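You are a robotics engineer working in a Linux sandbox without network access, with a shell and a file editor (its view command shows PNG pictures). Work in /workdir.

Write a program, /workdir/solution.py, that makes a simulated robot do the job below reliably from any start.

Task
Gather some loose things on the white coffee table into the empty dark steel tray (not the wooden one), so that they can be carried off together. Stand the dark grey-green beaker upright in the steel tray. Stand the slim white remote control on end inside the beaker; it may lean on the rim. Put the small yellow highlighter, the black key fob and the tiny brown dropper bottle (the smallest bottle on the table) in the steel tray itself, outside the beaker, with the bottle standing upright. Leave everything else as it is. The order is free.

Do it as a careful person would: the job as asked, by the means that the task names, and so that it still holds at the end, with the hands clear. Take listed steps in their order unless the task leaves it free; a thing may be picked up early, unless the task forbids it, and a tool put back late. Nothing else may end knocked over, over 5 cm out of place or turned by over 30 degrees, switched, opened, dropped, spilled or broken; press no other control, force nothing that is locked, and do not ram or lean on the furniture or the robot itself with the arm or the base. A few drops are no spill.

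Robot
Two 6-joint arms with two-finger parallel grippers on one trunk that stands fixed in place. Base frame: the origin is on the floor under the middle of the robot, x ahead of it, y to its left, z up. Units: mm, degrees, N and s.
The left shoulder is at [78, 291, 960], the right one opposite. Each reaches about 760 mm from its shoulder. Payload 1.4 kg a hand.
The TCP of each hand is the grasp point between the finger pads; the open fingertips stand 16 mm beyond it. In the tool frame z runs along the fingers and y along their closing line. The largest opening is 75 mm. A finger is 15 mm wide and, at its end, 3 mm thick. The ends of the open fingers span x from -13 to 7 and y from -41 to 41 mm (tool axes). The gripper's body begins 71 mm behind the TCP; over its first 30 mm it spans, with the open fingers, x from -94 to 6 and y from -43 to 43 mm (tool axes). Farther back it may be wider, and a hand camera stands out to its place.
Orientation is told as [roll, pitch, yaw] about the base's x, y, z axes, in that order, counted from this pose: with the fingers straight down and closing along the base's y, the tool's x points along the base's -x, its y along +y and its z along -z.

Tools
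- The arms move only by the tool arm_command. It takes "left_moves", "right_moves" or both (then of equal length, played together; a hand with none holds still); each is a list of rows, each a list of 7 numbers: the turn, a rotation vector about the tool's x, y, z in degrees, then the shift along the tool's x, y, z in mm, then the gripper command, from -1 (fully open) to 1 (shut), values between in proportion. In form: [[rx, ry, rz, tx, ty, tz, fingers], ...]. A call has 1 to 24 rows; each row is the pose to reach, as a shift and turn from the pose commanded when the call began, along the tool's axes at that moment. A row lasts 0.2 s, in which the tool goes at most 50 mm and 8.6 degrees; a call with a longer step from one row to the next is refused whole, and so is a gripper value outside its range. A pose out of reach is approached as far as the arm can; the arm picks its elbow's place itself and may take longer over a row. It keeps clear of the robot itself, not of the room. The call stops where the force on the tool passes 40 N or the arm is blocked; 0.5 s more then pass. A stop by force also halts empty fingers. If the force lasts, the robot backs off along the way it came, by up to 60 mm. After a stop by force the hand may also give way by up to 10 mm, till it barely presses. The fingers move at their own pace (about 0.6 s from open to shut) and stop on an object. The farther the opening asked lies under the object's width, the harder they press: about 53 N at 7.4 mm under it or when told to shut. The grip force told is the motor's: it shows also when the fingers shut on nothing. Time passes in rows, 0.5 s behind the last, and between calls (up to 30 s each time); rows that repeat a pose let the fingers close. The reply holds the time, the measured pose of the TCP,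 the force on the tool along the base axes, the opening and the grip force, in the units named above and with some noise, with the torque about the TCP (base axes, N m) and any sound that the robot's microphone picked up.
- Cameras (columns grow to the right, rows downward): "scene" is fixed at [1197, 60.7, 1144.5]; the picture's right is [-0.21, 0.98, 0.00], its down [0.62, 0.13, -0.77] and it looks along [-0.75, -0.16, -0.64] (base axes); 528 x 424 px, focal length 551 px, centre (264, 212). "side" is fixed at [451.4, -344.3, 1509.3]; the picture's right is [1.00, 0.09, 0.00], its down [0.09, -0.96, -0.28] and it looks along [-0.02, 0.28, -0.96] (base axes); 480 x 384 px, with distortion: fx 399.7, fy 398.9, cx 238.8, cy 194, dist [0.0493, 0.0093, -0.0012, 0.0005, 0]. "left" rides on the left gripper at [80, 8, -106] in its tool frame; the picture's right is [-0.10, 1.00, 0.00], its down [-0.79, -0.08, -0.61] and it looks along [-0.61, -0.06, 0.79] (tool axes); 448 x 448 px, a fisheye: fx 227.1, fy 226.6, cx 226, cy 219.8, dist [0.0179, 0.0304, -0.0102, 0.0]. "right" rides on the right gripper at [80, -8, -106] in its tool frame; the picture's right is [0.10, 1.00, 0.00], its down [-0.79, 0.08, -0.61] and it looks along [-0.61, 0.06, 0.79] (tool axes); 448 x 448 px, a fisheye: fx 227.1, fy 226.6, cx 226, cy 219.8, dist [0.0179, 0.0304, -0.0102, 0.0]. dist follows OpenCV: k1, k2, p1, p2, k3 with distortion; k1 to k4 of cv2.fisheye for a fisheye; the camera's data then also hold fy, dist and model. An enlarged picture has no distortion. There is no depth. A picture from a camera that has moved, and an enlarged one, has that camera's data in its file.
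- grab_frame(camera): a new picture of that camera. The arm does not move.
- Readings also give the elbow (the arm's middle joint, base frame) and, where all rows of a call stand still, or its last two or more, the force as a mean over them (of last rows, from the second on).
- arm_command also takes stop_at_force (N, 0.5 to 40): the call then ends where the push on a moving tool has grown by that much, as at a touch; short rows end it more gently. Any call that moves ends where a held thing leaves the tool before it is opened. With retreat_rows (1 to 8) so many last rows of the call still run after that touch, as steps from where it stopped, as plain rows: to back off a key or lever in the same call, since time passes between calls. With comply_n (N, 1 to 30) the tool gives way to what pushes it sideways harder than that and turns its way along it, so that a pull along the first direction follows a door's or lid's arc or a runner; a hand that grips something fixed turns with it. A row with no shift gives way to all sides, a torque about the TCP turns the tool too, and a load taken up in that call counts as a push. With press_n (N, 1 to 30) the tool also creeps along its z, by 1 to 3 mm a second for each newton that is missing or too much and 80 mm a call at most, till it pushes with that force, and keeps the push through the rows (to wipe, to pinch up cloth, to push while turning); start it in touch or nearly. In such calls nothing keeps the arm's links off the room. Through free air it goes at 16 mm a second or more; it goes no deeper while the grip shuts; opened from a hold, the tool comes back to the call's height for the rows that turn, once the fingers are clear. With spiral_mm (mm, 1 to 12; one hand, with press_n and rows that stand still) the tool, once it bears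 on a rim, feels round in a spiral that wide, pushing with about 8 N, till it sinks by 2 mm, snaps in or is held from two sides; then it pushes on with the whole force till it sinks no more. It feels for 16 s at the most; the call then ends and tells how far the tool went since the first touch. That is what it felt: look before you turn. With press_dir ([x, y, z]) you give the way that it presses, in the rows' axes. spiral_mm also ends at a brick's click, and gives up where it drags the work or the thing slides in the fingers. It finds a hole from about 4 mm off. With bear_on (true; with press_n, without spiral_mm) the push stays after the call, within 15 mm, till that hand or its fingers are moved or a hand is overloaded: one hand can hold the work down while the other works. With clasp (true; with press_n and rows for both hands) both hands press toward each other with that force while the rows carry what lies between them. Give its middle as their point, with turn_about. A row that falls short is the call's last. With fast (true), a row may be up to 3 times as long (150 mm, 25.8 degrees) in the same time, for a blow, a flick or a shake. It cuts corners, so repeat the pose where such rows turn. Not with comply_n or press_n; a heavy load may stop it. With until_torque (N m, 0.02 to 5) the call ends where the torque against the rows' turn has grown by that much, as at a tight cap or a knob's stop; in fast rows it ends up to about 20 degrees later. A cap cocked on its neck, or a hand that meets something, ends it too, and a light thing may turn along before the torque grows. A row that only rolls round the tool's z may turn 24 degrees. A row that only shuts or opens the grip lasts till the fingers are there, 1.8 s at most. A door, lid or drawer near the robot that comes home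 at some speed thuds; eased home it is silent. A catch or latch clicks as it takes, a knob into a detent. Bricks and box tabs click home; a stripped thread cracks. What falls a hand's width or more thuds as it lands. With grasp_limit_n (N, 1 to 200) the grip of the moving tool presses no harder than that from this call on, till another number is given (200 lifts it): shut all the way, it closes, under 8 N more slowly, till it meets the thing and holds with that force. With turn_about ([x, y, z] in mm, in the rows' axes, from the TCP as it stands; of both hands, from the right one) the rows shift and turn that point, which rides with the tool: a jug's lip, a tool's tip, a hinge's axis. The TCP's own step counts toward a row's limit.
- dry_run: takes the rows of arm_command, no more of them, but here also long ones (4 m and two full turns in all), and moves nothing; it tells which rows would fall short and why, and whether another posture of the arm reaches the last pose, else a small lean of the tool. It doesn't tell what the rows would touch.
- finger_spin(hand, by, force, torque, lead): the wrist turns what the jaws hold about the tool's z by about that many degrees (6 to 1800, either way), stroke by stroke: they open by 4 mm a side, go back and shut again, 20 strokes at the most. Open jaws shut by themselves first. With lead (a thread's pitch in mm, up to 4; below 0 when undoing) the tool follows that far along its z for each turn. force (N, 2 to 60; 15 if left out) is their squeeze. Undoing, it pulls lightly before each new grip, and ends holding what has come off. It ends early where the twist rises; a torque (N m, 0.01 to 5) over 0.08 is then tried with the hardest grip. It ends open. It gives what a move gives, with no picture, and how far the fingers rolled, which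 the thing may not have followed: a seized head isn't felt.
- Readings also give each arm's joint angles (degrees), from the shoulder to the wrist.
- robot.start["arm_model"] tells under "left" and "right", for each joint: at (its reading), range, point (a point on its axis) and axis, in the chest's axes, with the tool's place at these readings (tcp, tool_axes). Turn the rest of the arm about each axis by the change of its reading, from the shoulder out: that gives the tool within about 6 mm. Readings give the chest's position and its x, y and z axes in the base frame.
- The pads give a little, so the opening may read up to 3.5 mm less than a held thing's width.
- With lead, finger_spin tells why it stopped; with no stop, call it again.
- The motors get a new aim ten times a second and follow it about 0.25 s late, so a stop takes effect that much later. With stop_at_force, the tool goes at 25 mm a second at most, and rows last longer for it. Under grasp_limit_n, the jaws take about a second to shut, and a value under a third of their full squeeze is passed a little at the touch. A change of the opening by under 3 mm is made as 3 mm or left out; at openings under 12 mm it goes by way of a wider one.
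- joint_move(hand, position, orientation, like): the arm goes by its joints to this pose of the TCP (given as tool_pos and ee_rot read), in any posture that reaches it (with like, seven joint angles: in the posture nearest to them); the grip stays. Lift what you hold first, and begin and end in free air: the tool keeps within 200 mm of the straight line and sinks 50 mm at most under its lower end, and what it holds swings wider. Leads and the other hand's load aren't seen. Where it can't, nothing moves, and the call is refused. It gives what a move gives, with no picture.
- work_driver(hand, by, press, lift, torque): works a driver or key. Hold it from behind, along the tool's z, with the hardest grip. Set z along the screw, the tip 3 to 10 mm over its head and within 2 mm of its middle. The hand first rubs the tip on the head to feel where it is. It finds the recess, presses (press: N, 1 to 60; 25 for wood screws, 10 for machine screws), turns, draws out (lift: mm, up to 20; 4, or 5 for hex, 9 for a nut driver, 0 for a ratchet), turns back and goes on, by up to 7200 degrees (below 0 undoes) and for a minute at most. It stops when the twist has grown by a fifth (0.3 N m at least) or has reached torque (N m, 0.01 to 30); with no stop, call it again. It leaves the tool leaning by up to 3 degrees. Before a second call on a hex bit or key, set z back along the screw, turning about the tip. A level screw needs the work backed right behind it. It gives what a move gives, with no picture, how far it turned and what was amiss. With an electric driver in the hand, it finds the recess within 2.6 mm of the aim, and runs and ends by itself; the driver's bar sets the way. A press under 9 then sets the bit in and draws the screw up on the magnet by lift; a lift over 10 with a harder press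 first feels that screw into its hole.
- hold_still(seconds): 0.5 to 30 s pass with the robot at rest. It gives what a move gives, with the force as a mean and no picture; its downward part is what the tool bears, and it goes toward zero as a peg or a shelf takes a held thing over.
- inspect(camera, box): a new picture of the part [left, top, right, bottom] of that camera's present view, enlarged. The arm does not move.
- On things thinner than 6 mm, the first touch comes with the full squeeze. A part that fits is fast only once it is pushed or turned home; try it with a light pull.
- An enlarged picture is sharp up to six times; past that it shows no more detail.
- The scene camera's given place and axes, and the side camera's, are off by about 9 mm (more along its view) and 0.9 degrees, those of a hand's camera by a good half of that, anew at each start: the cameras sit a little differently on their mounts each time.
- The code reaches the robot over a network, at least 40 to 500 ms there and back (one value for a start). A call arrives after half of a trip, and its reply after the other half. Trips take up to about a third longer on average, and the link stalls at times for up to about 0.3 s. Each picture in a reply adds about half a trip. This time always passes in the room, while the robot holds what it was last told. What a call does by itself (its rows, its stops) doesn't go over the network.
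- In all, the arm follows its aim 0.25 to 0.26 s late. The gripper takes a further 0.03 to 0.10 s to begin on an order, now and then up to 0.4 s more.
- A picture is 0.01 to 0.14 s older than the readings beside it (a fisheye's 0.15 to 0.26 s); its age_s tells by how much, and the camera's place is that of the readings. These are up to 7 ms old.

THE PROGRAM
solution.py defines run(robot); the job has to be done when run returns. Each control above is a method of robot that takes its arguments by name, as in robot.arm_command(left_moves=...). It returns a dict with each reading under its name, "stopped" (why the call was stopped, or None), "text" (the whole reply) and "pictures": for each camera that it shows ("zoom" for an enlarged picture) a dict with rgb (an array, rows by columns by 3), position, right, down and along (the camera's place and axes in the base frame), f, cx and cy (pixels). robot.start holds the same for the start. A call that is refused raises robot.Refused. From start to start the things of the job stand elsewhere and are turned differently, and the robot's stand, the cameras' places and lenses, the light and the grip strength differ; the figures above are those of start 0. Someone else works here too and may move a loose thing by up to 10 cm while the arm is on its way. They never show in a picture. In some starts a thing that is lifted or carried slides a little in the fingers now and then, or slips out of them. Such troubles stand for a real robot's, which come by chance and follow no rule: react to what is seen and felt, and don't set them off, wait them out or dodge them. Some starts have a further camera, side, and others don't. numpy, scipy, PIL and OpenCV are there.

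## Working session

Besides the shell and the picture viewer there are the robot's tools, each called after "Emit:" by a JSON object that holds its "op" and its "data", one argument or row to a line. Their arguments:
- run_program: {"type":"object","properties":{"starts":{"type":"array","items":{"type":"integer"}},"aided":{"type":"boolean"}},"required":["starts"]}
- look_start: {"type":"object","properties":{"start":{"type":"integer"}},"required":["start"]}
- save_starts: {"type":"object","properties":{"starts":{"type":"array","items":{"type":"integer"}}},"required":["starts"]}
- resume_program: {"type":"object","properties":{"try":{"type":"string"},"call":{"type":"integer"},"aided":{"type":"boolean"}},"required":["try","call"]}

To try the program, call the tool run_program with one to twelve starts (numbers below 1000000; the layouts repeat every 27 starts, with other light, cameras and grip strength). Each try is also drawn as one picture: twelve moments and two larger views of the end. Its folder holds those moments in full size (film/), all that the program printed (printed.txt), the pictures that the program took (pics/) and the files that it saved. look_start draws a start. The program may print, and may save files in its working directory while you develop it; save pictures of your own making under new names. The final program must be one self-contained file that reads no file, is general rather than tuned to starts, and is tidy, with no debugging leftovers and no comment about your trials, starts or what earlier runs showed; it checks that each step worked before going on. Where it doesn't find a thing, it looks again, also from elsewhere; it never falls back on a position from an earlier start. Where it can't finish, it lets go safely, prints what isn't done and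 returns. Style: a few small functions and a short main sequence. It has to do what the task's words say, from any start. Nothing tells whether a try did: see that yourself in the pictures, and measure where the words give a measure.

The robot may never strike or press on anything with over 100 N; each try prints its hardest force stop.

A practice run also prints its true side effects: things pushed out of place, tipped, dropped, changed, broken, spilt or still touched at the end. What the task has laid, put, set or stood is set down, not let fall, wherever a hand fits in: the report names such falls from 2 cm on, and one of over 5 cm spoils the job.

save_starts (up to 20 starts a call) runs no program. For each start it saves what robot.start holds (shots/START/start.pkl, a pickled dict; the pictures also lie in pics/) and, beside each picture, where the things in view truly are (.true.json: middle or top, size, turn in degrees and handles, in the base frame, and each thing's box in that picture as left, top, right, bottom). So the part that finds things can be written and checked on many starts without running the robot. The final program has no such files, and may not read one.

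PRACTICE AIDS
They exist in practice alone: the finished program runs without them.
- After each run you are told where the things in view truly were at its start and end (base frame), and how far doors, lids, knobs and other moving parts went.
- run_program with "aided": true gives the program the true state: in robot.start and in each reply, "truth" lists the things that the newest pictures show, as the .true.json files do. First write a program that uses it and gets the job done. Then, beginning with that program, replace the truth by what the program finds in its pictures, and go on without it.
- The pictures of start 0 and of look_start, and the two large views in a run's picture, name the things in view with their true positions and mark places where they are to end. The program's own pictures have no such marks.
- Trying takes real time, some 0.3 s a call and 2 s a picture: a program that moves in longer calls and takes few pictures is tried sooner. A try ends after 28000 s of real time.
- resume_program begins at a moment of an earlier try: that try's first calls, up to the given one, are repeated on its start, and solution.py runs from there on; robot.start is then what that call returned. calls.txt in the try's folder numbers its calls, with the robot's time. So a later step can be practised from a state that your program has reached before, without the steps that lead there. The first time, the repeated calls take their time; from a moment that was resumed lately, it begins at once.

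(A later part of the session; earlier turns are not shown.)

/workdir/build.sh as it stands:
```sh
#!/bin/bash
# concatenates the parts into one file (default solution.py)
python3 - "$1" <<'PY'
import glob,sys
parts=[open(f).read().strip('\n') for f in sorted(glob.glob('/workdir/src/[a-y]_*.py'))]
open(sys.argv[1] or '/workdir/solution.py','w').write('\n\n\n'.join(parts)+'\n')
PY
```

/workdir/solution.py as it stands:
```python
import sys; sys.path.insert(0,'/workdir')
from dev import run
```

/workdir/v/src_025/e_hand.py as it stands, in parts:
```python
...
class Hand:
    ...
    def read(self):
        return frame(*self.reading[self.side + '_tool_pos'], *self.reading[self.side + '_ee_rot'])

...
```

```bash
cd /workdir && cat src/g_*.py src/h_*.py src/i_*.py
```

```text
# ---------------------------------------------------------------- finding the things

SURE = .36      # the least score of a match that is believed
STEEL = .42     # the tray's brightness, counted from the table's


def ground(world, pose):
    """How bright the surface under a thing is."""
    return STEEL if in_tray(world, pose) else 1.0


def distinct(found, count, apart=25):
    """The best matches that are not at the same place."""
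    kept = []
    for score, pose in sorted(found, key=lambda match: -match[0]):
        if len(kept) < count and all(gap(pose, other) > apart for _, other in kept):
            kept.append((score, pose))
    return kept


def find_tray(pic, tilt=0):
    """The steel tray's score and pose in a picture whose camera may be tilted by so many degrees."""
    found, eye = [], frame(*pic.pose[:3, 3])
    for roll, pitch in product({-tilt, 0, tilt}, repeat=2):
        nod = eye @ frame(roll=roll, pitch=pitch) @ inv(eye)
        view = window(pic._replace(pose=nod @ pic.pose), outline(700, 700, RIM, 540), 4.5, LOOK_DOWN)
        score, pose = search(view, MODEL['tray'], frame(540, 0, RIM, yaw=np.arange(-36, 37, 4)))[0]
        found.append((score, inv(nod) @ pose))
    play = [20, 20, 10, tilt, tilt, 5]
    found = [refine(pic, MODEL['tray'], pose, play, (6, 3), axes=LOOK_DOWN) for _, pose in distinct(found, 4, -1)]
    return refine(pic, MODEL['tray'], best(found)[1], play, (1.8,), axes=LOOK_DOWN)


def find_clutter(pic, world, side):
    """The outlines of the wooden tray and of the tins on it, if their brown and red show on this side."""
    view = window(pic, outline(500, 400, RIM - 10, 520, world['tray'][1, 3] + 370 * side), 2.5, LOOK_DOWN)
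    plain = window(pic, apply(world['tray'], outline(400, 500, 0)), 5, LOOK_DOWN).rgb.reshape(-1, 3)
    white = np.median(plain[plain.sum(1) > np.percentile(plain.sum(1), 70)], 0)
    red, green, blue = np.log((cv2.GaussianBlur(view.rgb, (0, 0), 1) + 6.) / (white + 6)).transpose(2, 0, 1)
    warm = view.seen * (red - blue > .35) * (red - green > .12)
    for name in SIZE.keys() & world.keys():
        warm[grow(draw(view, MODEL[name], world[name])[1], 2) > 0] = 0
    patches = cv2.connectedComponents(grow(warm, 1))[1]
    tins = np.flatnonzero(np.bincount(patches[warm * (red - green > .7) > 0]) > 600)
    if not len(tins):
        return []
    hull = cv2.convexHull(np.argwhere(np.isin(patches, tins).T).astype(np.int32))[:, 0]
    edge = view.pose[:3, 3] + ray(view, hull) * (view.pose[2, 3] - RIM + 10)
    return [edge + 15 * UP, edge + [28, 28 * side, 235]]


def candidates(pic, world, name, side, toppled=False):
    """Where the thing may be, in the tray or on this side of it, going by a wide picture."""
    height = TABLE + SIZE[name][0 if toppled else 2] / 2
    area = grid((300, 740), world['tray'][1, 3] + side * np.array([-110, 400]), (height, height), 130)
    view = window(pic, area, 1.6 if name in SMALL else 2.5, LOOK_DOWN, margin=40)
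    flat = toppled or name in FLAT
    poses = frame(*area.mean(0), 0, 90 * toppled, np.arange(0, 360, 12)) if flat else frame(*area.T)
    found = [(score, pose) for shade in (1.0, STEEL) for score, pose in search(view, MODEL[name], poses, shade)
             if ground(world, pose) == shade]
    poses = [spun(pose, yaw) for _, pose in distinct(found, 5) for yaw in (0, 180)[:1 + flat]]
    return distinct([refine(pic, MODEL[name], pose, [8, 8, 0, 0, 0, 10 * flat], (2, 1.2), ground(world, pose),
                            level(pose, height)) for pose in poses], 3)


def surroundings(name, pose, doubt):
    return (corners(MODEL[name], pose)[:, None] + doubt * np.r_[np.eye(3), -np.eye(3)]).reshape(-1, 3)


def match(pic, name, pose, doubt, play, shades, pivot=None):
    """Seek the thing within about `doubt` of the pose, before any of these backgrounds: (score, pose)."""
    view, fits = window(pic, surroundings(name, pose, doubt), 1.2), []
    depths = np.outer([-.7, 0, .7], doubt * unit(pose[:3, 3] - pic.pose[:3, 3]))
    tries = [shifted(spun(pose, yaw), depth) for depth in depths for yaw in {-play[5], 0, play[5]}]
    for shade in shades:
        found = [m for m in search(view, MODEL[name], tries, shade) if distance(m[1], pose) < 1.8 * doubt]
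        for start in [pose] + [seen for _, seen in distinct(found, 2, 6)]:
            about = level(start, start[2, 3]) if pivot is None else pivot
            score, seen = refine(pic, MODEL[name], start, play, (2, 1.2), shade, about)
            fits.append((score - .04 * (distance(seen, pose) / doubt) ** 2, seen, shade, about))
    _, seen, shade, about = best(fits)
    return refine(pic, MODEL[name], seen, play, (.6,), shade, about)


def sight(world, hand, name, pose, doubt, behind=()):
    """Look closely for a thing that rests near this pose: (score, pose). The glossy beaker mirrors any background."""
    pic = hand.look(surroundings(name, pose, doubt), behind)
    shades = {1.0, STEEL} if name == 'beaker' else {ground(world, pose)}
    return match(pic, name, pose, doubt, [10, 10, 10, 2, 2, 10 * lies(name, pose)], shades)


def settled(seen, like):
    """The pose `like`, moved and turned on its surface to where the thing was seen."""
    return shifted(spun(like, heading(seen @ inv(like))), (seen - like)[:3, 3] * [1, 1, 0])


def at_height(pic, pose, height):
    """The pose slid along the camera's line of sight to this height."""
    way = (pose - pic.pose)[:3, 3]
    return shifted(pose, way * (height - pose[2, 3]) / way[2])


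def tray_from_afar(robot):
    """The tray's score and pose as the fixed camera shows it."""
    pic = picture(robot.grab_frame(camera='scene')['pictures']['scene'])
    score, pose = find_tray(pic)
    return score, at_height(pic, pose, RIM)


def remote_in_beaker(world, hand):
    """The remote's pose if its white end shows over the beaker's mouth."""
    top = shifted(world['beaker'], 86 * UP)
    pic = hand.look(apply(top, disc(150, 0)))
    _, end = search(window(pic, apply(top, disc(110, 0)), 1.2), REMOTE_END, top @ frame(yaw=np.arange(0, 180, 10)), .6)[0]
    if refine(pic, REMOTE_END, end, [8] * 6, (1.2,), .6)[0] > .47:
        return top @ frame(z=-SIZE['remote'][0] / 2, pitch=90)


def locate(world, hand, name, pic):
    """The thing's pose: where it was last, or else wherever the wide picture shows something like it."""
    def guesses():
        if name in world and not (name == 'remote' and finished(world, name)):
            yield world[name]
        for toppled in (False, True)[:1 + (name == 'bottle')]:
            yield from (pose for score, pose in candidates(pic, world, name, SIDES[hand.side], toppled) if score > .33)

    for guess in guesses():
        score, seen = sight(world, hand, name, guess, 20)
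        if score > SURE + .1 * lies(name, guess):
            return settled(at_height(pic, seen, guess[2, 3]), guess)
    if name == 'remote' and finished(world, 'beaker'):
        return remote_in_beaker(world, hand)


def take_bearings(world, hand, back, aside):
    """Look down from beside the tray's near end, and tell from the tray where the hand truly is.

    Returns the picture, or None if it shows no tray. The fixed camera tells where the tray is, unless it is far out.
    """
    x, y = world['tray'][:2, 3] + [-back, SIDES[hand.side] * aside]
    spots = frame(x - np.arange(0, 150, 15), y, 790, pitch=-5)
    travel(world, hand, spots[np.argmax(hand.slack(spots) > 3)])
    pic = hand.look()
    score, seen = find_tray(pic, 4)
    if score < .33:
        return None
    _, tray = tray_from_afar(hand.robot)
    world['tray'] = tray if gap(tray, seen) < 120 and abs(heading(tray) - heading(seen)) < 9 else level(seen, RIM)
    hand.is_at(world['tray'] @ inv(seen) @ hand.pose)
    return pic._replace(pose=world['tray'] @ inv(seen) @ pic.pose)


def look_round(world, hand, names, spot):
    """Seek the things from one spot, and return the names of those that it did not show."""
    side, pic, missing = SIDES[hand.side], take_bearings(world, hand, *spot), []
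    if pic is None:
        return names
    for name in names:
        elsewhere = name in world and beside(world, hand, world[name]) < -150
        pose = world[name] if elsewhere else locate(world, hand, name, pic)
        if pose is None:
            missing.append(name)
        else:
            world[name] = pose
            world['edge'] = min(world['edge'], corners(MODEL[name], pose)[:, 0].min())
    world['clutter'][hand.side] = find_clutter(pic, world, side)
    return missing


def survey(world, hands):
    """Find the things anew, first with the first hand; what one spot doesn't show is sought from the others."""
    missing = list(SIZE)
    for spot, (hand, other) in product([(110, 130), (160, 40), (50, 170)], [hands, hands[::-1]]):
        make_way(world, other)
        missing = look_round(world, hand, missing, spot)
        if not missing and other.biases:
            break
    for name in missing:
        world.pop(name, None)
# ---------------------------------------------------------------- handling the things

def raised(pose, height):
    return shifted(pose, max(height - pose[2, 3], 0) * UP)


def carried(world, hand):
    return [(MODEL[hand.load], world[hand.load])] if hand.load else []


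def carry_along(world, hand, before):
    """Keep the load's pose in step with the hand's."""
    if hand.load:
        world[hand.load] = hand.pose @ inv(before) @ world[hand.load]


def travel(world, hand, goal):
    """Go up, across and down to the goal, just so high that the hand and its load pass over everything."""
    terrain, points = Terrain(world, hand.load), hand_points(hand.opening)
    if hand.load:
        points = np.r_[points, apply(inv(hand.pose) @ world[hand.load], thing_points(hand.load))]
    way = np.r_[hand.pose[None], path(hand.pose, goal, step=15)]
    room = 35 if gap(hand.pose, goal) > 80 else 18
    needs = [(way[:, 2, 3] + room - terrain.above(apply(way, points), margin)).max() for margin in (24, 12, 4)]
    height, before = next(need for need in needs if need < needs[-1] + 70), hand.pose
    hand.move(raised(hand.pose, height), raised(goal, height), goal)
    hand.reach(goal)
    carry_along(world, hand, before)


def make_way(world, hand):
    """Take an idle hand up and away from the tray."""
    if beside(world, hand, hand.pose) < 240 or hand.pose[2, 3] < 640:
        travel(world, hand, frame(380, world['tray'][1, 3] + 330 * SIDES[hand.side], 820))


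def lower(hand, goal, beyond, early=12):
    """Come straight down to the goal, and at most so far beyond it. Tells whether something held the hand up."""
    hand.reach(shifted(goal, (early + 23) * UP))
    hand.move(shifted(goal, early * UP), step=12)
    heights, push = [hand.pose[2, 3]], hand.push
    while heights[-1] > goal[2, 3] + 1.5 - beyond:
        hand.move(shifted(hand.pose, (goal - hand.pose)[:3, 3] * [.4, .4, 0] - 3 * UP))
        heights.append(hand.pose[2, 3])
        if hand.push > push + 15 or len(heights) > 3 and heights[-4] - heights[-1] < 3.5:
            hand.move(shifted(hand.pose, 6 * UP))
            return True
    return False


def over(world, name, hand, pose):
    """The pose from which the hand looks at a thing before it comes down on it."""
    top = corners(MODEL[name], world[name])[:, 2].max()
    return raised(shifted(pose, 45 * UP), top + 35 + pose[2, 3] - apply(pose, hand_points(hand.opening))[:, 2].min())


def approach(world, plan):
    """Bring the hand over the thing and look. What the thing seems to be off is put down to the hand's readings."""
    name, hand = plan.name, plan.hand
    for attempt in range(4):
        hand.grip(opening(name, plan.holds))
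        hover = over(world, name, hand, world[name] @ plan.grasp)
        if attempt and gap(hover, hand.pose) < 20 and turn(hover, hand.pose) < 12:
            break
        travel(world, hand, hover)
        score, seen = sight(world, hand, name, world[name], 35)
        if score < SURE:
            del world[name]
            raise Setback(f'the {name} is not where it was')
        error = (seen - world[name])[:3, 3].clip([-16, -16, -40], [16, 16, 40])
        hand.bias, world[name] = hand.bias + error, settled(shifted(seen, -error), world[name])
        plan = choose(world, name, hand, plan.holds, plan.places)
        if not plan:
            return None
    hand.biases.append(hand.bias)
    travel(world, hand, over(world, name, hand, world[name] @ plan.grasp))
    return plan


def check_load(world, hand):
    """Feel that the thing is in the hand and see how it sits there, unless it is flat and shows only its end."""
    name, pose = hand.load, world[hand.load]
    if abs(hand.opening - (5 if name == 'beaker' else SIZE[name][1])) > 4:
        raise Setback(f'the {name} is not in the hand')
    if name not in FLAT or unit((inv(pose) @ hand.pose @ hand.camera.pose)[:3, 3])[2] > .6:
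        pic = hand.look(surroundings(name, pose, 12), between=name != 'beaker')
        play = [8, 3, 8, 1, 1.5, 0] if name == 'bottle' else [8, 4, 8, 3, 4, 3]
        score, seen = match(pic, name, pose, 12, play, {1.0, STEEL}, hand.pose)
        if score < .22:
            raise Setback(f'the {name} does not sit in the hand as it should')
        world[name] = seen


def pick_up(world, plan):
    name, hand = plan.name, plan.hand
    lower(hand, world[name] @ plan.grasp, 15 * lies(name, world[name]))
    hand.grip(0)
    hand.load, hand.taken_at = name, hand.read
    hand.move(shifted(hand.pose, 40 * UP), step=12)
    world[name] = hand.pose @ inv(plan.grasp)
    check_load(world, hand)


def replan(world, plan):
    """The plan for the thing as it now sits in the hand."""
    new = choose(world, plan.name, plan.hand, as_held, plan.places, keep=plan.goal)
    if not new:
        raise Setback(f'there is no place for the {plan.name} as it is held')
    return new


def release(world, plan):
    name, hand = plan.name, plan.hand
    lower(hand, plan.end, 20, early=20)
    hand.grip(OPENING[name])
    hand.load, world[name] = None, plan.goal
    hand.move(over(world, name, hand, hand.pose), step=12)


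def put_down(world, plan):
    """Carry the thing over its place, see that it and the tray are as they were, and set it down."""
    hand, before = plan.hand, plan.hand.pose
    hand.bias = np.mean(hand.biases, 0)
    carry_along(world, hand, before)
    plan = replan(world, plan)
    travel(world, hand, shifted(plan.end, 60 * UP))
    score, tray = tray_from_afar(hand.robot)
    if score > .3 and gap(tray, world['tray']) > 20:
        raise Setback('the tray is not where it was')
    check_load(world, hand)
    plan = replan(world, plan)
    travel(world, hand, shifted(plan.end, 60 * UP))
    release(world, plan)


def insert(world, plan):
    """Stand the remote in the beaker, which the camera sees past it only from behind and aside."""
    hand = plan.hand
    for back in (100, 30, 30, 30):
        plan = replan(world, plan)
        goal = plan.end
        travel(world, hand, shifted(goal, frame(yaw=heading(goal))[:3, :3] @ [-back, 70 * SIDES[hand.side], 130]))
        check_load(world, hand)
        score, seen = sight(world, hand, 'beaker', world['beaker'], 15 + back / 3, carried(world, hand))
        if score < .25:
            raise Setback('the beaker is not where it was')
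        error = (seen - world['beaker'])[:3, 3]
        hand.bias, world['remote'] = hand.bias + error, shifted(world['remote'], -error)
        if back < 100:
            plan = replan(world, plan)
            travel(world, hand, shifted(plan.end, 138 * UP))
            before = hand.pose
            if not lower(hand, shifted(plan.end, 80 * UP), 0, early=35):
                return release(world, plan)
            hand.move(before)
    raise Setback('the remote does not go into the beaker')


def slide(world, plan):
    """Bend the soft wrist so that a fingertip bears on the thing, and draw it along."""
    name, hand = plan.name, plan.hand
    lower(hand, world[name] @ plan.grasp, 15)
    wrist = frame(*apply(hand.pose, [[44, 0, 240]])[0], yaw=bearing(hand, hand.pose))
    start, way = hand.pose, (plan.goal - world[name])[:3, 3]
    bent = wrist @ frame(pitch=15) @ inv(wrist) @ start
    hand.move(bent, shifted(bent, way), shifted(start, way), shifted(start, way + 50 * UP), step=20)
    world[name] = plan.goal


def confirm(world, hand, name):
    """See, from above the tray's wall, that the thing has come to rest where it was meant to."""
    hand.move(shifted(hand.pose, 70 * UP))
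    score, seen = sight(world, hand, name, world[name], 25)
    if score < SURE:
        del world[name]
        raise Setback(f'the {name} did not come to rest as it should')
    world[name] = settled(seen, world[name])


def recover(world, hand):
    """Set down what the hand still holds, on a free spot or else where it was taken, and lift the hand clear."""
    name = hand.load
    if name and hand.opening > 2:
        plan = choose(world, name, hand, as_held, handy_places)
        for goal in ([plan.end] if plan else []) + [hand.as_true(hand.taken_at)]:
            with suppress(Setback):
                travel(world, hand, shifted(goal, 50 * UP))
                lower(hand, goal, 20)
                break
    hand.load = None
    with suppress(Setback):
        if name:
            world.pop(name)
            hand.grip(OPENING[name])
        hand.move(shifted(hand.pose, 60 * UP))
# ---------------------------------------------------------------- the job

def carry_out(world, plan):
    """One step: slide a thing, or carry it. A hold with which it failed is avoided from then on."""
    plan = approach(world, plan)
    if not plan:
        return
    world['failed'].append(world[plan.name] @ plan.grasp)
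    if plan.holds is presses:
        slide(world, plan)
    else:
        pick_up(world, plan)
        (insert if plan.places is in_beaker else put_down)(world, plan)
    if plan.places is not in_beaker:
        confirm(world, plan.hand, plan.name)
    world['failed'].pop()


def run(robot):
    hands = [Hand(robot, side) for side in ('right', 'left')]
    world = {'tray': tray_from_afar(robot)[1], 'edge': np.inf, 'failed': [],
             'clutter': {side: [outline(900, 800, 740, 450, 400 * sign)] for side, sign in SIDES.items()}}
    for hand in hands:
        hand.calibrate()
    plan = None
    for _ in range(24):
        try:
            plan = plan and next_plan(world, hands)
            if not plan:
                survey(world, hands)
                plan = next_plan(world, hands)
            if not plan:
                break
            hands.sort(key=lambda hand: hand is not plan.hand)
            make_way(world, hands[1])
            carry_out(world, plan)
        except Setback as trouble:
            print(trouble)
            recover(world, hands[0])
            plan = None
    undone = [name for name in SIZE if not finished(world, name)]
    print('Not in place: ' + ', '.join(undone) if undone else 'Everything is in the tray.')
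```

```bash
cd /workdir && cat dev.py lg.sh; ls runs | tail -15
```

```text
# dev wrapper: logs the program's steps to out.txt, pictures to log.pkl / sheet*.jpg
from dv import *
import dv, traceback
G=vars(dv); LOG=[]; IMS=[]; S={}
def P(*a): print(*a,file=S['f'],flush=True)
def N(p): return '['+' '.join(f'{v:.0f}' for v in numbers(p))+']'
def V(v): return '['+' '.join(f'{x:.1f}' for x in v)+']'
def wrap(owner,name):
    def deco(fn):
        get=(lambda:G[name]) if owner is None else (lambda:getattr(owner,name)); orig=get()
        new=lambda *a,**k: fn(orig,*a,**k)
        if owner is None: G[name]=new
        else: setattr(owner,name,new)
    return deco
class Spy:
    def __init__(s,r): s.r=r; s.start=r.start; s.Refused=r.Refused; s.n=0; s.truth=r.start.get('truth')
    def __getattr__(s,k):
        def call(**kw):
            s.n+=1; t0=time.time(); x=getattr(s.r,k)(**kw); S['T'][k]=S['T'].get(k,0)+time.time()-t0
            if s.n>S['max']: raise SystemError('too long')
            if x.get('truth'): s.truth=x['truth']
            t=x.get('text','')
            for l in t.split('\n'):
                if any(w in l.lower() for w in('sound','heard','thud','fell short','left the')): P('   !!',s.n,l[:200])
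            if x.get('stopped'): P('   !! stopped',s.n,x['stopped'])
            return x
        return call
def tru(name):
    try:
        t=[t for t in S['r'].truth if t['name']==NAME[name] and 'centre' in t][0]
        return f"true {t['centre']} y{t['yaw']:.0f} h{t['foot_top_z'][1]-t['foot_top_z'][0]:.0f}"
    except Exception: return ''
def show(pic,model,pose,txt):
    im=(bright(pic.rgb)*(.6+.4*pic.seen[...,None])).astype(np.uint8); overlay(pic,model,pose,im)
    im=cv2.resize(im[::-1,::-1],(224,224),interpolation=cv2.INTER_AREA); cv2.putText(im,f'{len(LOG)} {txt}',(2,14),0,.5,(255,255,0),1); IMS.append(im)
@wrap(Hand,'look')
def _(f,h,*a,**k):
    S['pic']=f(h,*a,**k); S['hp']=h.pose; S['h']=h; return S['pic']
def keep(kind,**k):
    LOG.append(dict(kind=kind,pic=tuple(S['pic']),hand=S['hp'],call=S['r'].n,truth=S['r'].truth,**k))
@wrap(None,'match')
def _(f,pic,name,pose,doubt,play,shades,pivot=None):
    s,p=f(pic,name,pose,doubt,play,shades,pivot); who=sys._getframe(2).f_code.co_name
    if who=='sight': who=sys._getframe(3).f_code.co_name
    show(pic,MODEL[name],p,f'{who[:5]} {name[:3]} {s:.2f}'); h=S['h']
    if pivot is None: txt=f'{N(p)} d{V(np.r_[(p-pose)[:3,3],numbers(p@inv(pose))[3:]])}'
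    else: txt=f'{N(p)} in{N(inv(pivot)@pose)}>{N(inv(pivot)@p)} op {h.opening:.1f}'
    P(f'  #{len(LOG)} c{S["r"].n} {who} {name[:4]} {s:.2f} {txt}',tru(name))
    keep(who,name=name,pose=pose,fit=p,score=s,shades=shades,doubt=doubt,play=play,opening=h.opening); return s,p
@wrap(None,'find_tray')
def _(f,pic,tilt=0):
    s,p=f(pic,tilt)
    if tilt: show(pic,MODEL['tray'],p,f'tray {s:.2f}'); P(f' #{len(LOG)} c{S["r"].n} tray {s:.2f} {N(p)}'); keep('tray',fit=p,score=s)
    else:
        S['afar']=f'afar {s:.2f} {N(at_height(pic,p,RIM))[:-1]}]'
        if sys._getframe(3).f_code.co_name=='put_down':
            S['pic']=pic; show(pic._replace(),MODEL['tray'],p,f'afar {s:.2f}'); P(f'  #{len(LOG)}',S['afar']); keep('afar',fit=p,score=s)
    return s,p
@wrap(None,'take_bearings')
def _(f,world,h,*a):
    p=f(world,h,*a); P('   ',h.side,S['afar'],'bias',V(h.bias),V(Rotation.from_matrix(h.tilt).as_rotvec(degrees=True)),tru('tray')); return p
@wrap(None,'refine')
def _(f,*a,**k):
    S['last']=f(*a,**k); return S['last']
@wrap(None,'remote_in_beaker')
def _(f,world,h):
    p=f(world,h); s,e=S['last']; show(S['pic'],REMOTE_END,e,f'end {s:.2f}'); P(f'  #{len(LOG)} c{S["r"].n} remote end {s:.2f}',tru('remote')); keep('end',fit=e,score=s); return p
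@wrap(None,'replan')
def _(f,world,p):
    q=f(world,p); H=q.end; P(f'   replan cost {q.cost:.0f} hand {N(H)} thing {N(H@inv(p.hand.pose)@world[p.name])} bias {V(p.hand.bias)}'); return q
@wrap(Hand,'send')
def _(f,h,steps):
    b=h.pose; f(h,steps); S.setdefault('tr',[]).append(f'{(h.pose-b)[2,3]:.0f}/{h.push:.0f}')
@wrap(None,'lower')
def _(f,h,goal,beyond,early=12):
    S['tr']=[]; t=f(h,goal,beyond,early); P(f'  c{S["r"].n} lower {N(goal)} off {V((numbers(h.pose)-numbers(goal))[:3])} {"touch" if t else "free"} slack {h.slack(h.pose):.0f}',*S['tr'][-8:])
    spy()
    if early>30 and S['r'].truth:
        S['r'].grab_frame(camera=h.side); P('     entry',tru('remote'),tru('beaker'))
    return t
def spy(name=None):
    if not S['r'].truth: return
    S['r'].grab_frame(camera='scene'); t=tru('tray')
    if t!=S.get('tray'): P('     TRAY',t)
    S['tray']=t
    if name: P('     now',tru(name))
@wrap(None,'slide')
def _(f,world,p):
    S['tr']=[]
    try: f(world,p)
    finally: P('   slid',N(p.goal),*S['tr'][-2:]); spy(p.name)
@wrap(None,'lower')
def _(f,h,goal,beyond,early=12):
    t=f(h,goal,beyond,early); fr=sys._getframe(2)
    if fr.f_code.co_name=='slide':
        w,n=fr.f_locals['world'],fr.f_locals['name']; pic=h.look(surroundings(n,w[n],30),between=True); show(pic,MODEL[n],w[n],'touch'); P(f'  #{len(LOG)} touch',N(h.pose)); keep('touch')
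    return t
@wrap(None,'recover')
def _(f,world,h):
    P('   recover at',N(h.pose),'opening',h.opening); spy(h.load); f(world,h); spy()
@wrap(None,'approach')
def _(f,world,p):
    P(f'c{S["r"].n} t{time.time()-S["t"]:.0f} PLAN {p.hand.side} {p.name} {p.places.__name__} cost {p.cost:.0f} from {N(world[p.name]@p.grasp)} to {N(p.end)}')
    return f(world,p)
@wrap(Hand,'calibrate')
def _(f,h):
    f(h); P(h.side,'mount',V(h.mount[:3,3]))
G['print']=lambda *a: (P('>>',*a),print(*a))
def run(robot,fn=None):
    S.update(T={},max=1300,f=open('out.txt','w'),r=Spy(robot),t=time.time()); LOG.clear(); IMS.clear()
    try: (fn or dv.run)(S['r'])
    except Exception: P(traceback.format_exc())
    P(f'end c{S["r"].n} t{time.time()-S["t"]:.0f} cpu{time.process_time():.0f}',{k:round(v) for k,v in S['T'].items()})
    pickle.dump(LOG,open('log.pkl','wb'))
    for i in range(0,len(IMS),42): mont(IMS[i:i+42],7,f'sheet{i//42}.jpg')
#!/bin/bash
# compact log: without survey lines unless -a
if [ "$2" = -a ]; then cat runs/$1*/out.txt; else grep -v -e ' locate ' -e '^ #' -e 'mount' runs/$1*/out.txt; fi | sed -e 's/ true \[/ T[/' -e 's/\.0\b//g' -e 's/-0\b/0/g' -e 's/, / /g' | cut -c1-190
022_start130
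023_start122
023_start125
023_start130
023_start91
024_start56
024_start57
024_start59
024_start83
025_start139
025_start141
025_start142
025_start144
025_start146
025_start158
```

```bash
cd /workdir && ./build.sh v/built.py && awk 'length>120{print FILENAME": "FNR": "length}' src/*.py; python3 -m pyflakes v/built.py 2>&1 | head; python3 - <<'E'
import ast,re
s=open('/workdir/v/built.py').read(); t=ast.parse(s)
names=[n.name for n in ast.walk(t) if isinstance(n,ast.FunctionDef)]+[x.id for n in t.body if isinstance(n,ast.Assign) for tt in n.targets for x in ast.walk(tt) if isinstance(x,ast.Name)]
for n in names:
    c=len(re.findall(r'\b'+n+r'\b',s))
    if c<3: print(n,c,end='; ')
E
cat ed.py; ./lg.sh 025_start146 | head -80
```

```text
src/f_plan.py: 128: 121
src/f_plan.py: 130: 122
src/f_plan.py: 202: 122
src/f_plan.py: 203: 121
src/g_see.py: 114: 122
python3.13: No module named pyflakes
likeness 2; end_grasps 2; aside_places 2; righting_places 2; next_step 2; find_clutter 2; candidates 2; remote_in_beaker 2; locate 2; take_bearings 2; look_round 2; survey 2; carried 2; approach 2; pick_up 2; put_down 2; insert 2; confirm 2; recover 2; carry_out 2; run 1; __init__ 2; is_at 2; calibrate 2; __init__ 2; guesses 2; TRAY_FLOOR 2; GRIPPER 2; REMOTE_KEYS 2; WRIST 2; MAP_CORNER 2; HOME 2; def sub(path,*pairs):
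    path='/workdir/'+path; s=open(path).read()
    for a,b in zip(pairs[::2],pairs[1::2]):
        assert a in s,(path,a); s=s.replace(a,b)
    open(path,'w').write(s)
    right afar 0.42 [556 -1 473 0 0 0] bias [-20.6 22.2 0.3] [0.3 2.8 3.1] 
    left afar 0.46 [552 1 473 0 0 0] bias [-17.2 4.5 -7] [2.3 2.3 -1.6] 
c32 t148 PLAN left bottle tray_places cost 6 from [385 237 462 0 -25 0] to [542 68 466 0 -25 -20]
  #9 c37 approach bott 0.63 [399 233 462 1 3 0] d[8 -3.8 1.1 0.7 2.6 0.1] 
  c47 lower [385 237 462 0 -25 0] off [1 0.4 0.9] free slack 24 -43/4 -7/1 -22/5 -4/2 -2/2 -3/1 -2/4
  #10 c51 check_load bott 0.48 [380 238 500 0 1 0] in[4 0 -4 0 25 0]>[3 0 3 0 25 0] op 27 
   replan cost 1 hand [536 67 461 0 -25 -20] thing [537 66 464 0 0 -20] bias [-13.2 2.6 -6.4]
  #11 afar 0.33 [558 1 473 0 0 -1]
  #12 c56 check_load bott 0.47 [535 66 526 0 -2 -21] in[2 0 3 0 25 0]>[2 0 4 -1 23 0] op 27 
   replan cost 3 hand [527 66 460 1 -23 -21] thing [527 66 464 0 0 -21] bias [-13.2 2.6 -6.4]
  c75 lower [527 66 460 1 -23 -21] off [4.8 -3.1 9.2] touch slack 11 -1/1 -5/4 -3/5 -2/5 -2/9 0/7 0/2 1/3
  #13 c80 confirm bott 0.64 [531 63 469 -1 2 -21] d[4.3 -3.3 4.9 0.1 1.9 0] 
c80 t286 PLAN left highlighter nearer_places cost 18 from [456 150 473 -27 -14 63] to [456 190 473 -27 -14 63]
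  #14 c86 approach high 0.24 [425 195 425 12 2 1] d[-24.2 28.2 -5.7 11.7 3.2 -5.7] 
>> the highlighter is not where it was
   recover at [458 150 519 -27 -15 63] opening 75
    left afar 0.45 [551 1 473 0 0 0] bias [-15.4 4.5 -6.3] [2.7 2.2 -1.2] 
c98 t340 PLAN left highlighter nearer_places cost 20 from [439 135 473 -27 -14 23] to [439 175 473 -27 -14 23]
  #19 c104 approach high 0.63 [449 163 443 1 1 7] d[0.5 -3.5 11.8 1.2 1.6 0.2] 
  c119 lower [439 135 473 -27 -14 22] off [5.3 -2.6 -2.9] touch slack 23 -3/4 -4/4 -3/6 -3/4 -1/4 0/7 0/10 1/0
  #20 touch [444 132 470 -28 -15 22]
   slid [449 206 431 0 0 7] 1/0 40/-5
  #21 c125 confirm high 0.74 [430 203 431 -4 2 1] d[-18.7 -3.8 0 -4.5 1.2 -6.6] 
c125 t395 PLAN left highlighter tray_places cost 6 from [426 203 442 0 -10 1] to [425 0 446 0 -10 -80]
  #22 c130 approach high 0.57 [430 201 426 0 1 1] d[0.1 -1.2 -5.2 0.2 1 0.1] 
  c140 lower [426 203 442 0 -10 1] off [1.6 0.4 0.8] touch slack 21 -23/6 -4/4 -2/6 -4/4 -2/6 0/8 0/10 0/3
  #23 c144 check_load high 0.53 [421 208 460 -1 4 0] in[2 0 -11 0 10 0]>[4 0 -14 -1 13 -1] op 21.1 
   replan cost 1 hand [427 13 447 1 -13 -99] thing [426 6 434 0 0 -100] bias [-15 1.8 0.1]
  #24 afar 0.37 [555 4 473 0 0 -1]
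  #25 c149 check_load high 0.63 [425 4 493 -1 -2 -100] in[4 0 -14 -1 13 -1]>[5 -2 -16 -2 11 0] op 21 
   replan cost 1 hand [429 14 449 2 -11 -100] thing [426 6 434 0 0 -100] bias [-15 1.8 0.1]
  c163 lower [429 14 449 2 -11 -100] off [1.1 0.3 0.9] touch slack 12 -3/2 -3/5 -2/3 -4/6 0/6 -1/7 0/2 1/-3
  #26 c168 confirm high 0.77 [421 8 432 4 0 -95] d[-5.4 2.2 -3.2 0.4 -4.3 4.6] 
c168 t495 PLAN left fob tray_places cost 17 from [592 220 442 0 -35 31] to [489 -4 446 0 -35 0]
  #27 c174 approach fob 0.58 [617 235 436 -1 1 -149] d[2 1.1 3.6 1 0.4 0.2] 
  c188 lower [592 220 442 0 -35 31] off [-12.5 2.7 2.1] touch slack 8 -2/-1 -2/-4 -1/6 -14/2 6/8 -2/3 -5/-4 -9/-5
   replan cost 5 hand [501 -15 446 0 -35 -20] thing [526 -24 436 0 0 160] bias [-14.5 2.1 0.8]
  #28 afar 0.35 [555 3 473 0 0 -1]
   replan cost 5 hand [501 -15 446 0 -35 -20] thing [526 -24 436 0 0 160] bias [-14.5 2.1 0.8]
  c204 lower [501 -15 446 0 -35 -20] off [4.2 -4.6 9.2] touch slack 9 -3/5 -4/6 -2/10 -4/5 -2/6 0/8 0/7 1/-7
  #29 c209 confirm fob 0.51 [545 -38 437 0 -1 154] d[18.8 -14.3 0.3 0.7 0.8 -6.2] 
c213 t580 PLAN right beaker tray_places cost 8 from [669 -235 525 -7 -40 19] to [602 -34 529 -7 -40 59]
  #30 c218 approach beak 0.15 [719 -251 480 2 -3 0] d[36.6 21.4 1.2 1.6 -2.7 0] 
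>> the beaker is not where it was
   recover at [668 -235 586 -7 -40 19] opening 40
    right afar 0.40 [553 4 473 0 0 -1] bias [-23.1 23.4 0.8] [0.5 3.3 3.1] 
c234 t636 PLAN right beaker tray_places cost 8 from [619 -238 525 -7 -40 19] to [604 -33 529 -7 -40 58]
  #37 c238 approach beak 0.52 [638 -283 482 1 0 0] d[5.7 -8.7 2.7 1 0.1 0] 
  c246 lower [619 -238 525 -7 -40 19] off [0.6 0.4 0.3] free slack 22 -21/5 -3/7 -27/4 -2/4 -2/5 -3/3 -2/4
  #38 c250 check_load beak 0.46 [610 -275 498 -2 3 1] in[-29 -35 -40 -8 40 -20]>[-28 -34 -36 -9 39 -19] op 5.6 
   replan cost 3 hand [607 -33 527 -4 -40 56] thing [637 -53 483 0 0 40] bias [-20.2 19 0.5]
  #39 afar 0.32 [556 4 473 0 0 -1]
  #40 c256 check_load beak 0.38 [637 -52 543 0 0 34] in[-27 -34 -36 -9 39 -19]>[-28 -33 -36 -13 38 -26] op 5.6 
   replan cost 4 hand [607 -33 527 -4 -40 56] thing [637 -53 483 0 0 33] bias [-20.2 19 0.5]
  c271 lower [607 -33 527 -4 -40 56] off [3.8 1.9 4.3] touch slack 6 0/8 -4/1 -1/0 -4/4 -1/4 -1/7 0/3 1/-8
  #41 c276 confirm beak 0.66 [638 -50 487 3 0 33] d[0.4 3.3 3.7 2.6 1.2 0] 
c276 t743 PLAN right remote handy_places cost 17 from [439 -304 441 0 0 8] to [411 -257 441 0 0 -80]
  #42 c281 approach remo 0.64 [440 -312 430 1 -2 -172] d[-1.6 -8 -3.6 -1.2 2.3 0.6] 
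  c293 lower [439 -304 441 0 0 8] off [1.1 0.1 1.1] touch slack 17 -22/3 -2/3 -4/4 -3/5 -2/5 0/7 0/8 0/0
  #43 c297 check_load remo 0.49 [430 -305 462 1 -3 -172] in[2 0 -7 0 0 -180]>[2 0 -10 1 -1 -180] op 41.4 
   replan cost 2 hand [414 -268 442 1 -1 100] thing [414 -265 432 0 0 -80] bias [-20.7 16.4 0.7]
  #44 afar 0.38 [553 4 473 0 0 -1]
  #45 c302 check_load remo 0.55 [412 -264 488 -3 1 -80] in[2 0 -10 1 -1 -180]>[3 1 -14 -2 0 180] op 41.2 
   replan cost 1 hand [413 -267 446 -2 0 100] thing [412 -264 432 0 0 -80] bias [-20.7 16.4 0.7]
  c319 lower [413 -267 446 -2 0 100] off [2.6 0.1 0.1] touch slack 22 -3/2 -4/3 -2/3 -4/5 -2/4 -1/8 0/7 1/0
  #46 c324 confirm remo 0.69 [411 -268 434 0 -2 -80] d[0.3 -3.7 0.4 -2.4 0.3 0.3] 
c324 t838 PLAN right remote in_beaker cost 6 from [420 -319 442 0 25 -80] to [630 -54 553 0 -65 30]
  #47 c329 approach remo 0.79 [408 -275 427 -2 -3 -80] d[-3.7 -7 -6.8 -3.1 1.2 0.5] 
  c338 lower [421 -319 442 0 25 -80] off [0.2 0.3 5.1] touch slack 8 -14/2 -22/5 -3/4 -3/4 -1/3 -1/7 0/8 1/-2
  #48 c342 check_load remo 0.78 [402 -263 463 -5 -3 -81] in[-43 1 -29 0 -25 0]>[-42 1 -37 -3 -28 -2] op 41.9 
   replan cost 0 hand [627 -56 556 -3 -61 36] thing [638 -50 502 176 -90 -144] bias [-24.5 9.4 -7.5]
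  #49 c347 check_load remo 0.52 [591 -165 630 -9 -89 42] in[-42 1 -37 -3 -28 -2]>[-44 2 -36 0 -28 -1] op 41.7 
  #50 c349 insert beak 0.40 [639 -42 499 2 0 33] d[1.2 8.1 15.5 2.1 1 0] 
   replan cost 0 hand [628 -56 557 -3 -62 33] thing [638 -50 502 172 -90 -159] bias [-23.3 17.5 8]
  #51 c353 check_load remo 0.50 [646 -126 628 -26 -88 56] in[-44 2 -36 0 -28 -1]>[-47 1 -36 -1 -26 0] op 41.4 
  #52 c355 insert beak 0.57 [639 -51 485 3 -1 33] d[1 -1.2 2.4 2.8 1.2 0] 
   replan cost 0 hand [628 -56 560 -1 -64 32] thing [638 -50 502 -179 -90 -144] bias [-22.3 16.3 10.4]
  c367 lower [628 -56 640 -1 -64 32] off [0.1 0.2 0.8] free slack 30 -2/4 -3/5 -3/3 -3/2 -3/3 -4/3 -3/3 -4/3
  c381 lower [628 -56 560 -1 -64 32] off [3.9 1.8 -1.2] touch slack 18 -3/4 -3/4 -2/3 -4/7 -1/3 0/4 0/8 1/-7
    right afar 0.38 [554 4 473 0 0 -1] bias [-22.5 31.3 6.1] [0.8 3 3] 
```

```bash
cd /workdir && ./lg.sh 025_start146 -a | sed -n 1,40p | grep -n -i high; python3 sh.py 025_start146 14 19 30 37; cat sh.py
```

```text
8:  #4 c20 locate high 0.26 [340 -313 416 2 7 88] d[0 10.3 -14.6 -6.8 2.5 -1.1] 
12:  #7 c30 locate high 0.65 [448 166 441 -10 -2 8] d[-1.4 0.3 10.4 -9.3 -2.8 0.4] 
24:c80 t286 PLAN left highlighter nearer_places cost 18 from [456 150 473 -27 -14 63] to [456 190 473 -27 -14 63]
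25:  #14 c86 approach high 0.24 [425 195 425 12 2 1] d[-24.2 28.2 -5.7 11.7 3.2 -5.7] 
26:>> the highlighter is not where it was
31:  #17 c96 locate high 0.64 [447 166 441 -8 1 7] d[-2.3 0.1 9.9 -8 0.5 0.7] 
33:c98 t340 PLAN left highlighter nearer_places cost 20 from [439 135 473 -27 -14 23] to [439 175 473 -27 -14 23]
34:  #19 c104 approach high 0.63 [449 163 443 1 1 7] d[0.5 -3.5 11.8 1.2 1.6 0.2] 
38:  #21 c125 confirm high 0.74 [430 203 431 -4 2 1] d[-18.7 -3.8 0 -4.5 1.2 -6.6] 
39:c125 t395 PLAN left highlighter tray_places cost 6 from [426 203 442 0 -10 1] to [425 0 446 0 -10 -80]
40:  #22 c130 approach high 0.57 [430 201 426 0 1 1] d[0.1 -1.2 -5.2 0.2 1 0.1] 
# sh.py RUN i j k ... : shows logged looks with their fits
from dv import *
ims=[]
for a in sys.argv[1:]:
    if not a.isdigit(): L=pickle.load(open(glob.glob(f'runs/{a}*')[0]+'/log.pkl','rb')); continue
    e=L[int(a)]; pic=Picture(*e['pic']); im=(bright(pic.rgb)*(.7+.3*pic.seen[...,None])).astype(np.uint8); m=MODEL[e.get('name','tray')]
    if 'pose' in e and 'name' in e: overlay(pic,m,e['pose'],im,(0,255,0))
    overlay(pic,m,e['fit'],im); im=cv2.resize(im[::-1,::-1],(400,400),interpolation=cv2.INTER_AREA); cv2.putText(im,f"{a} {e['score']:.2f}",(2,14),0,.5,(255,255,0),1); ims.append(im)
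mont(ims,min(len(ims),4 if len(ims)>6 else 3),'v/a.jpg')
```

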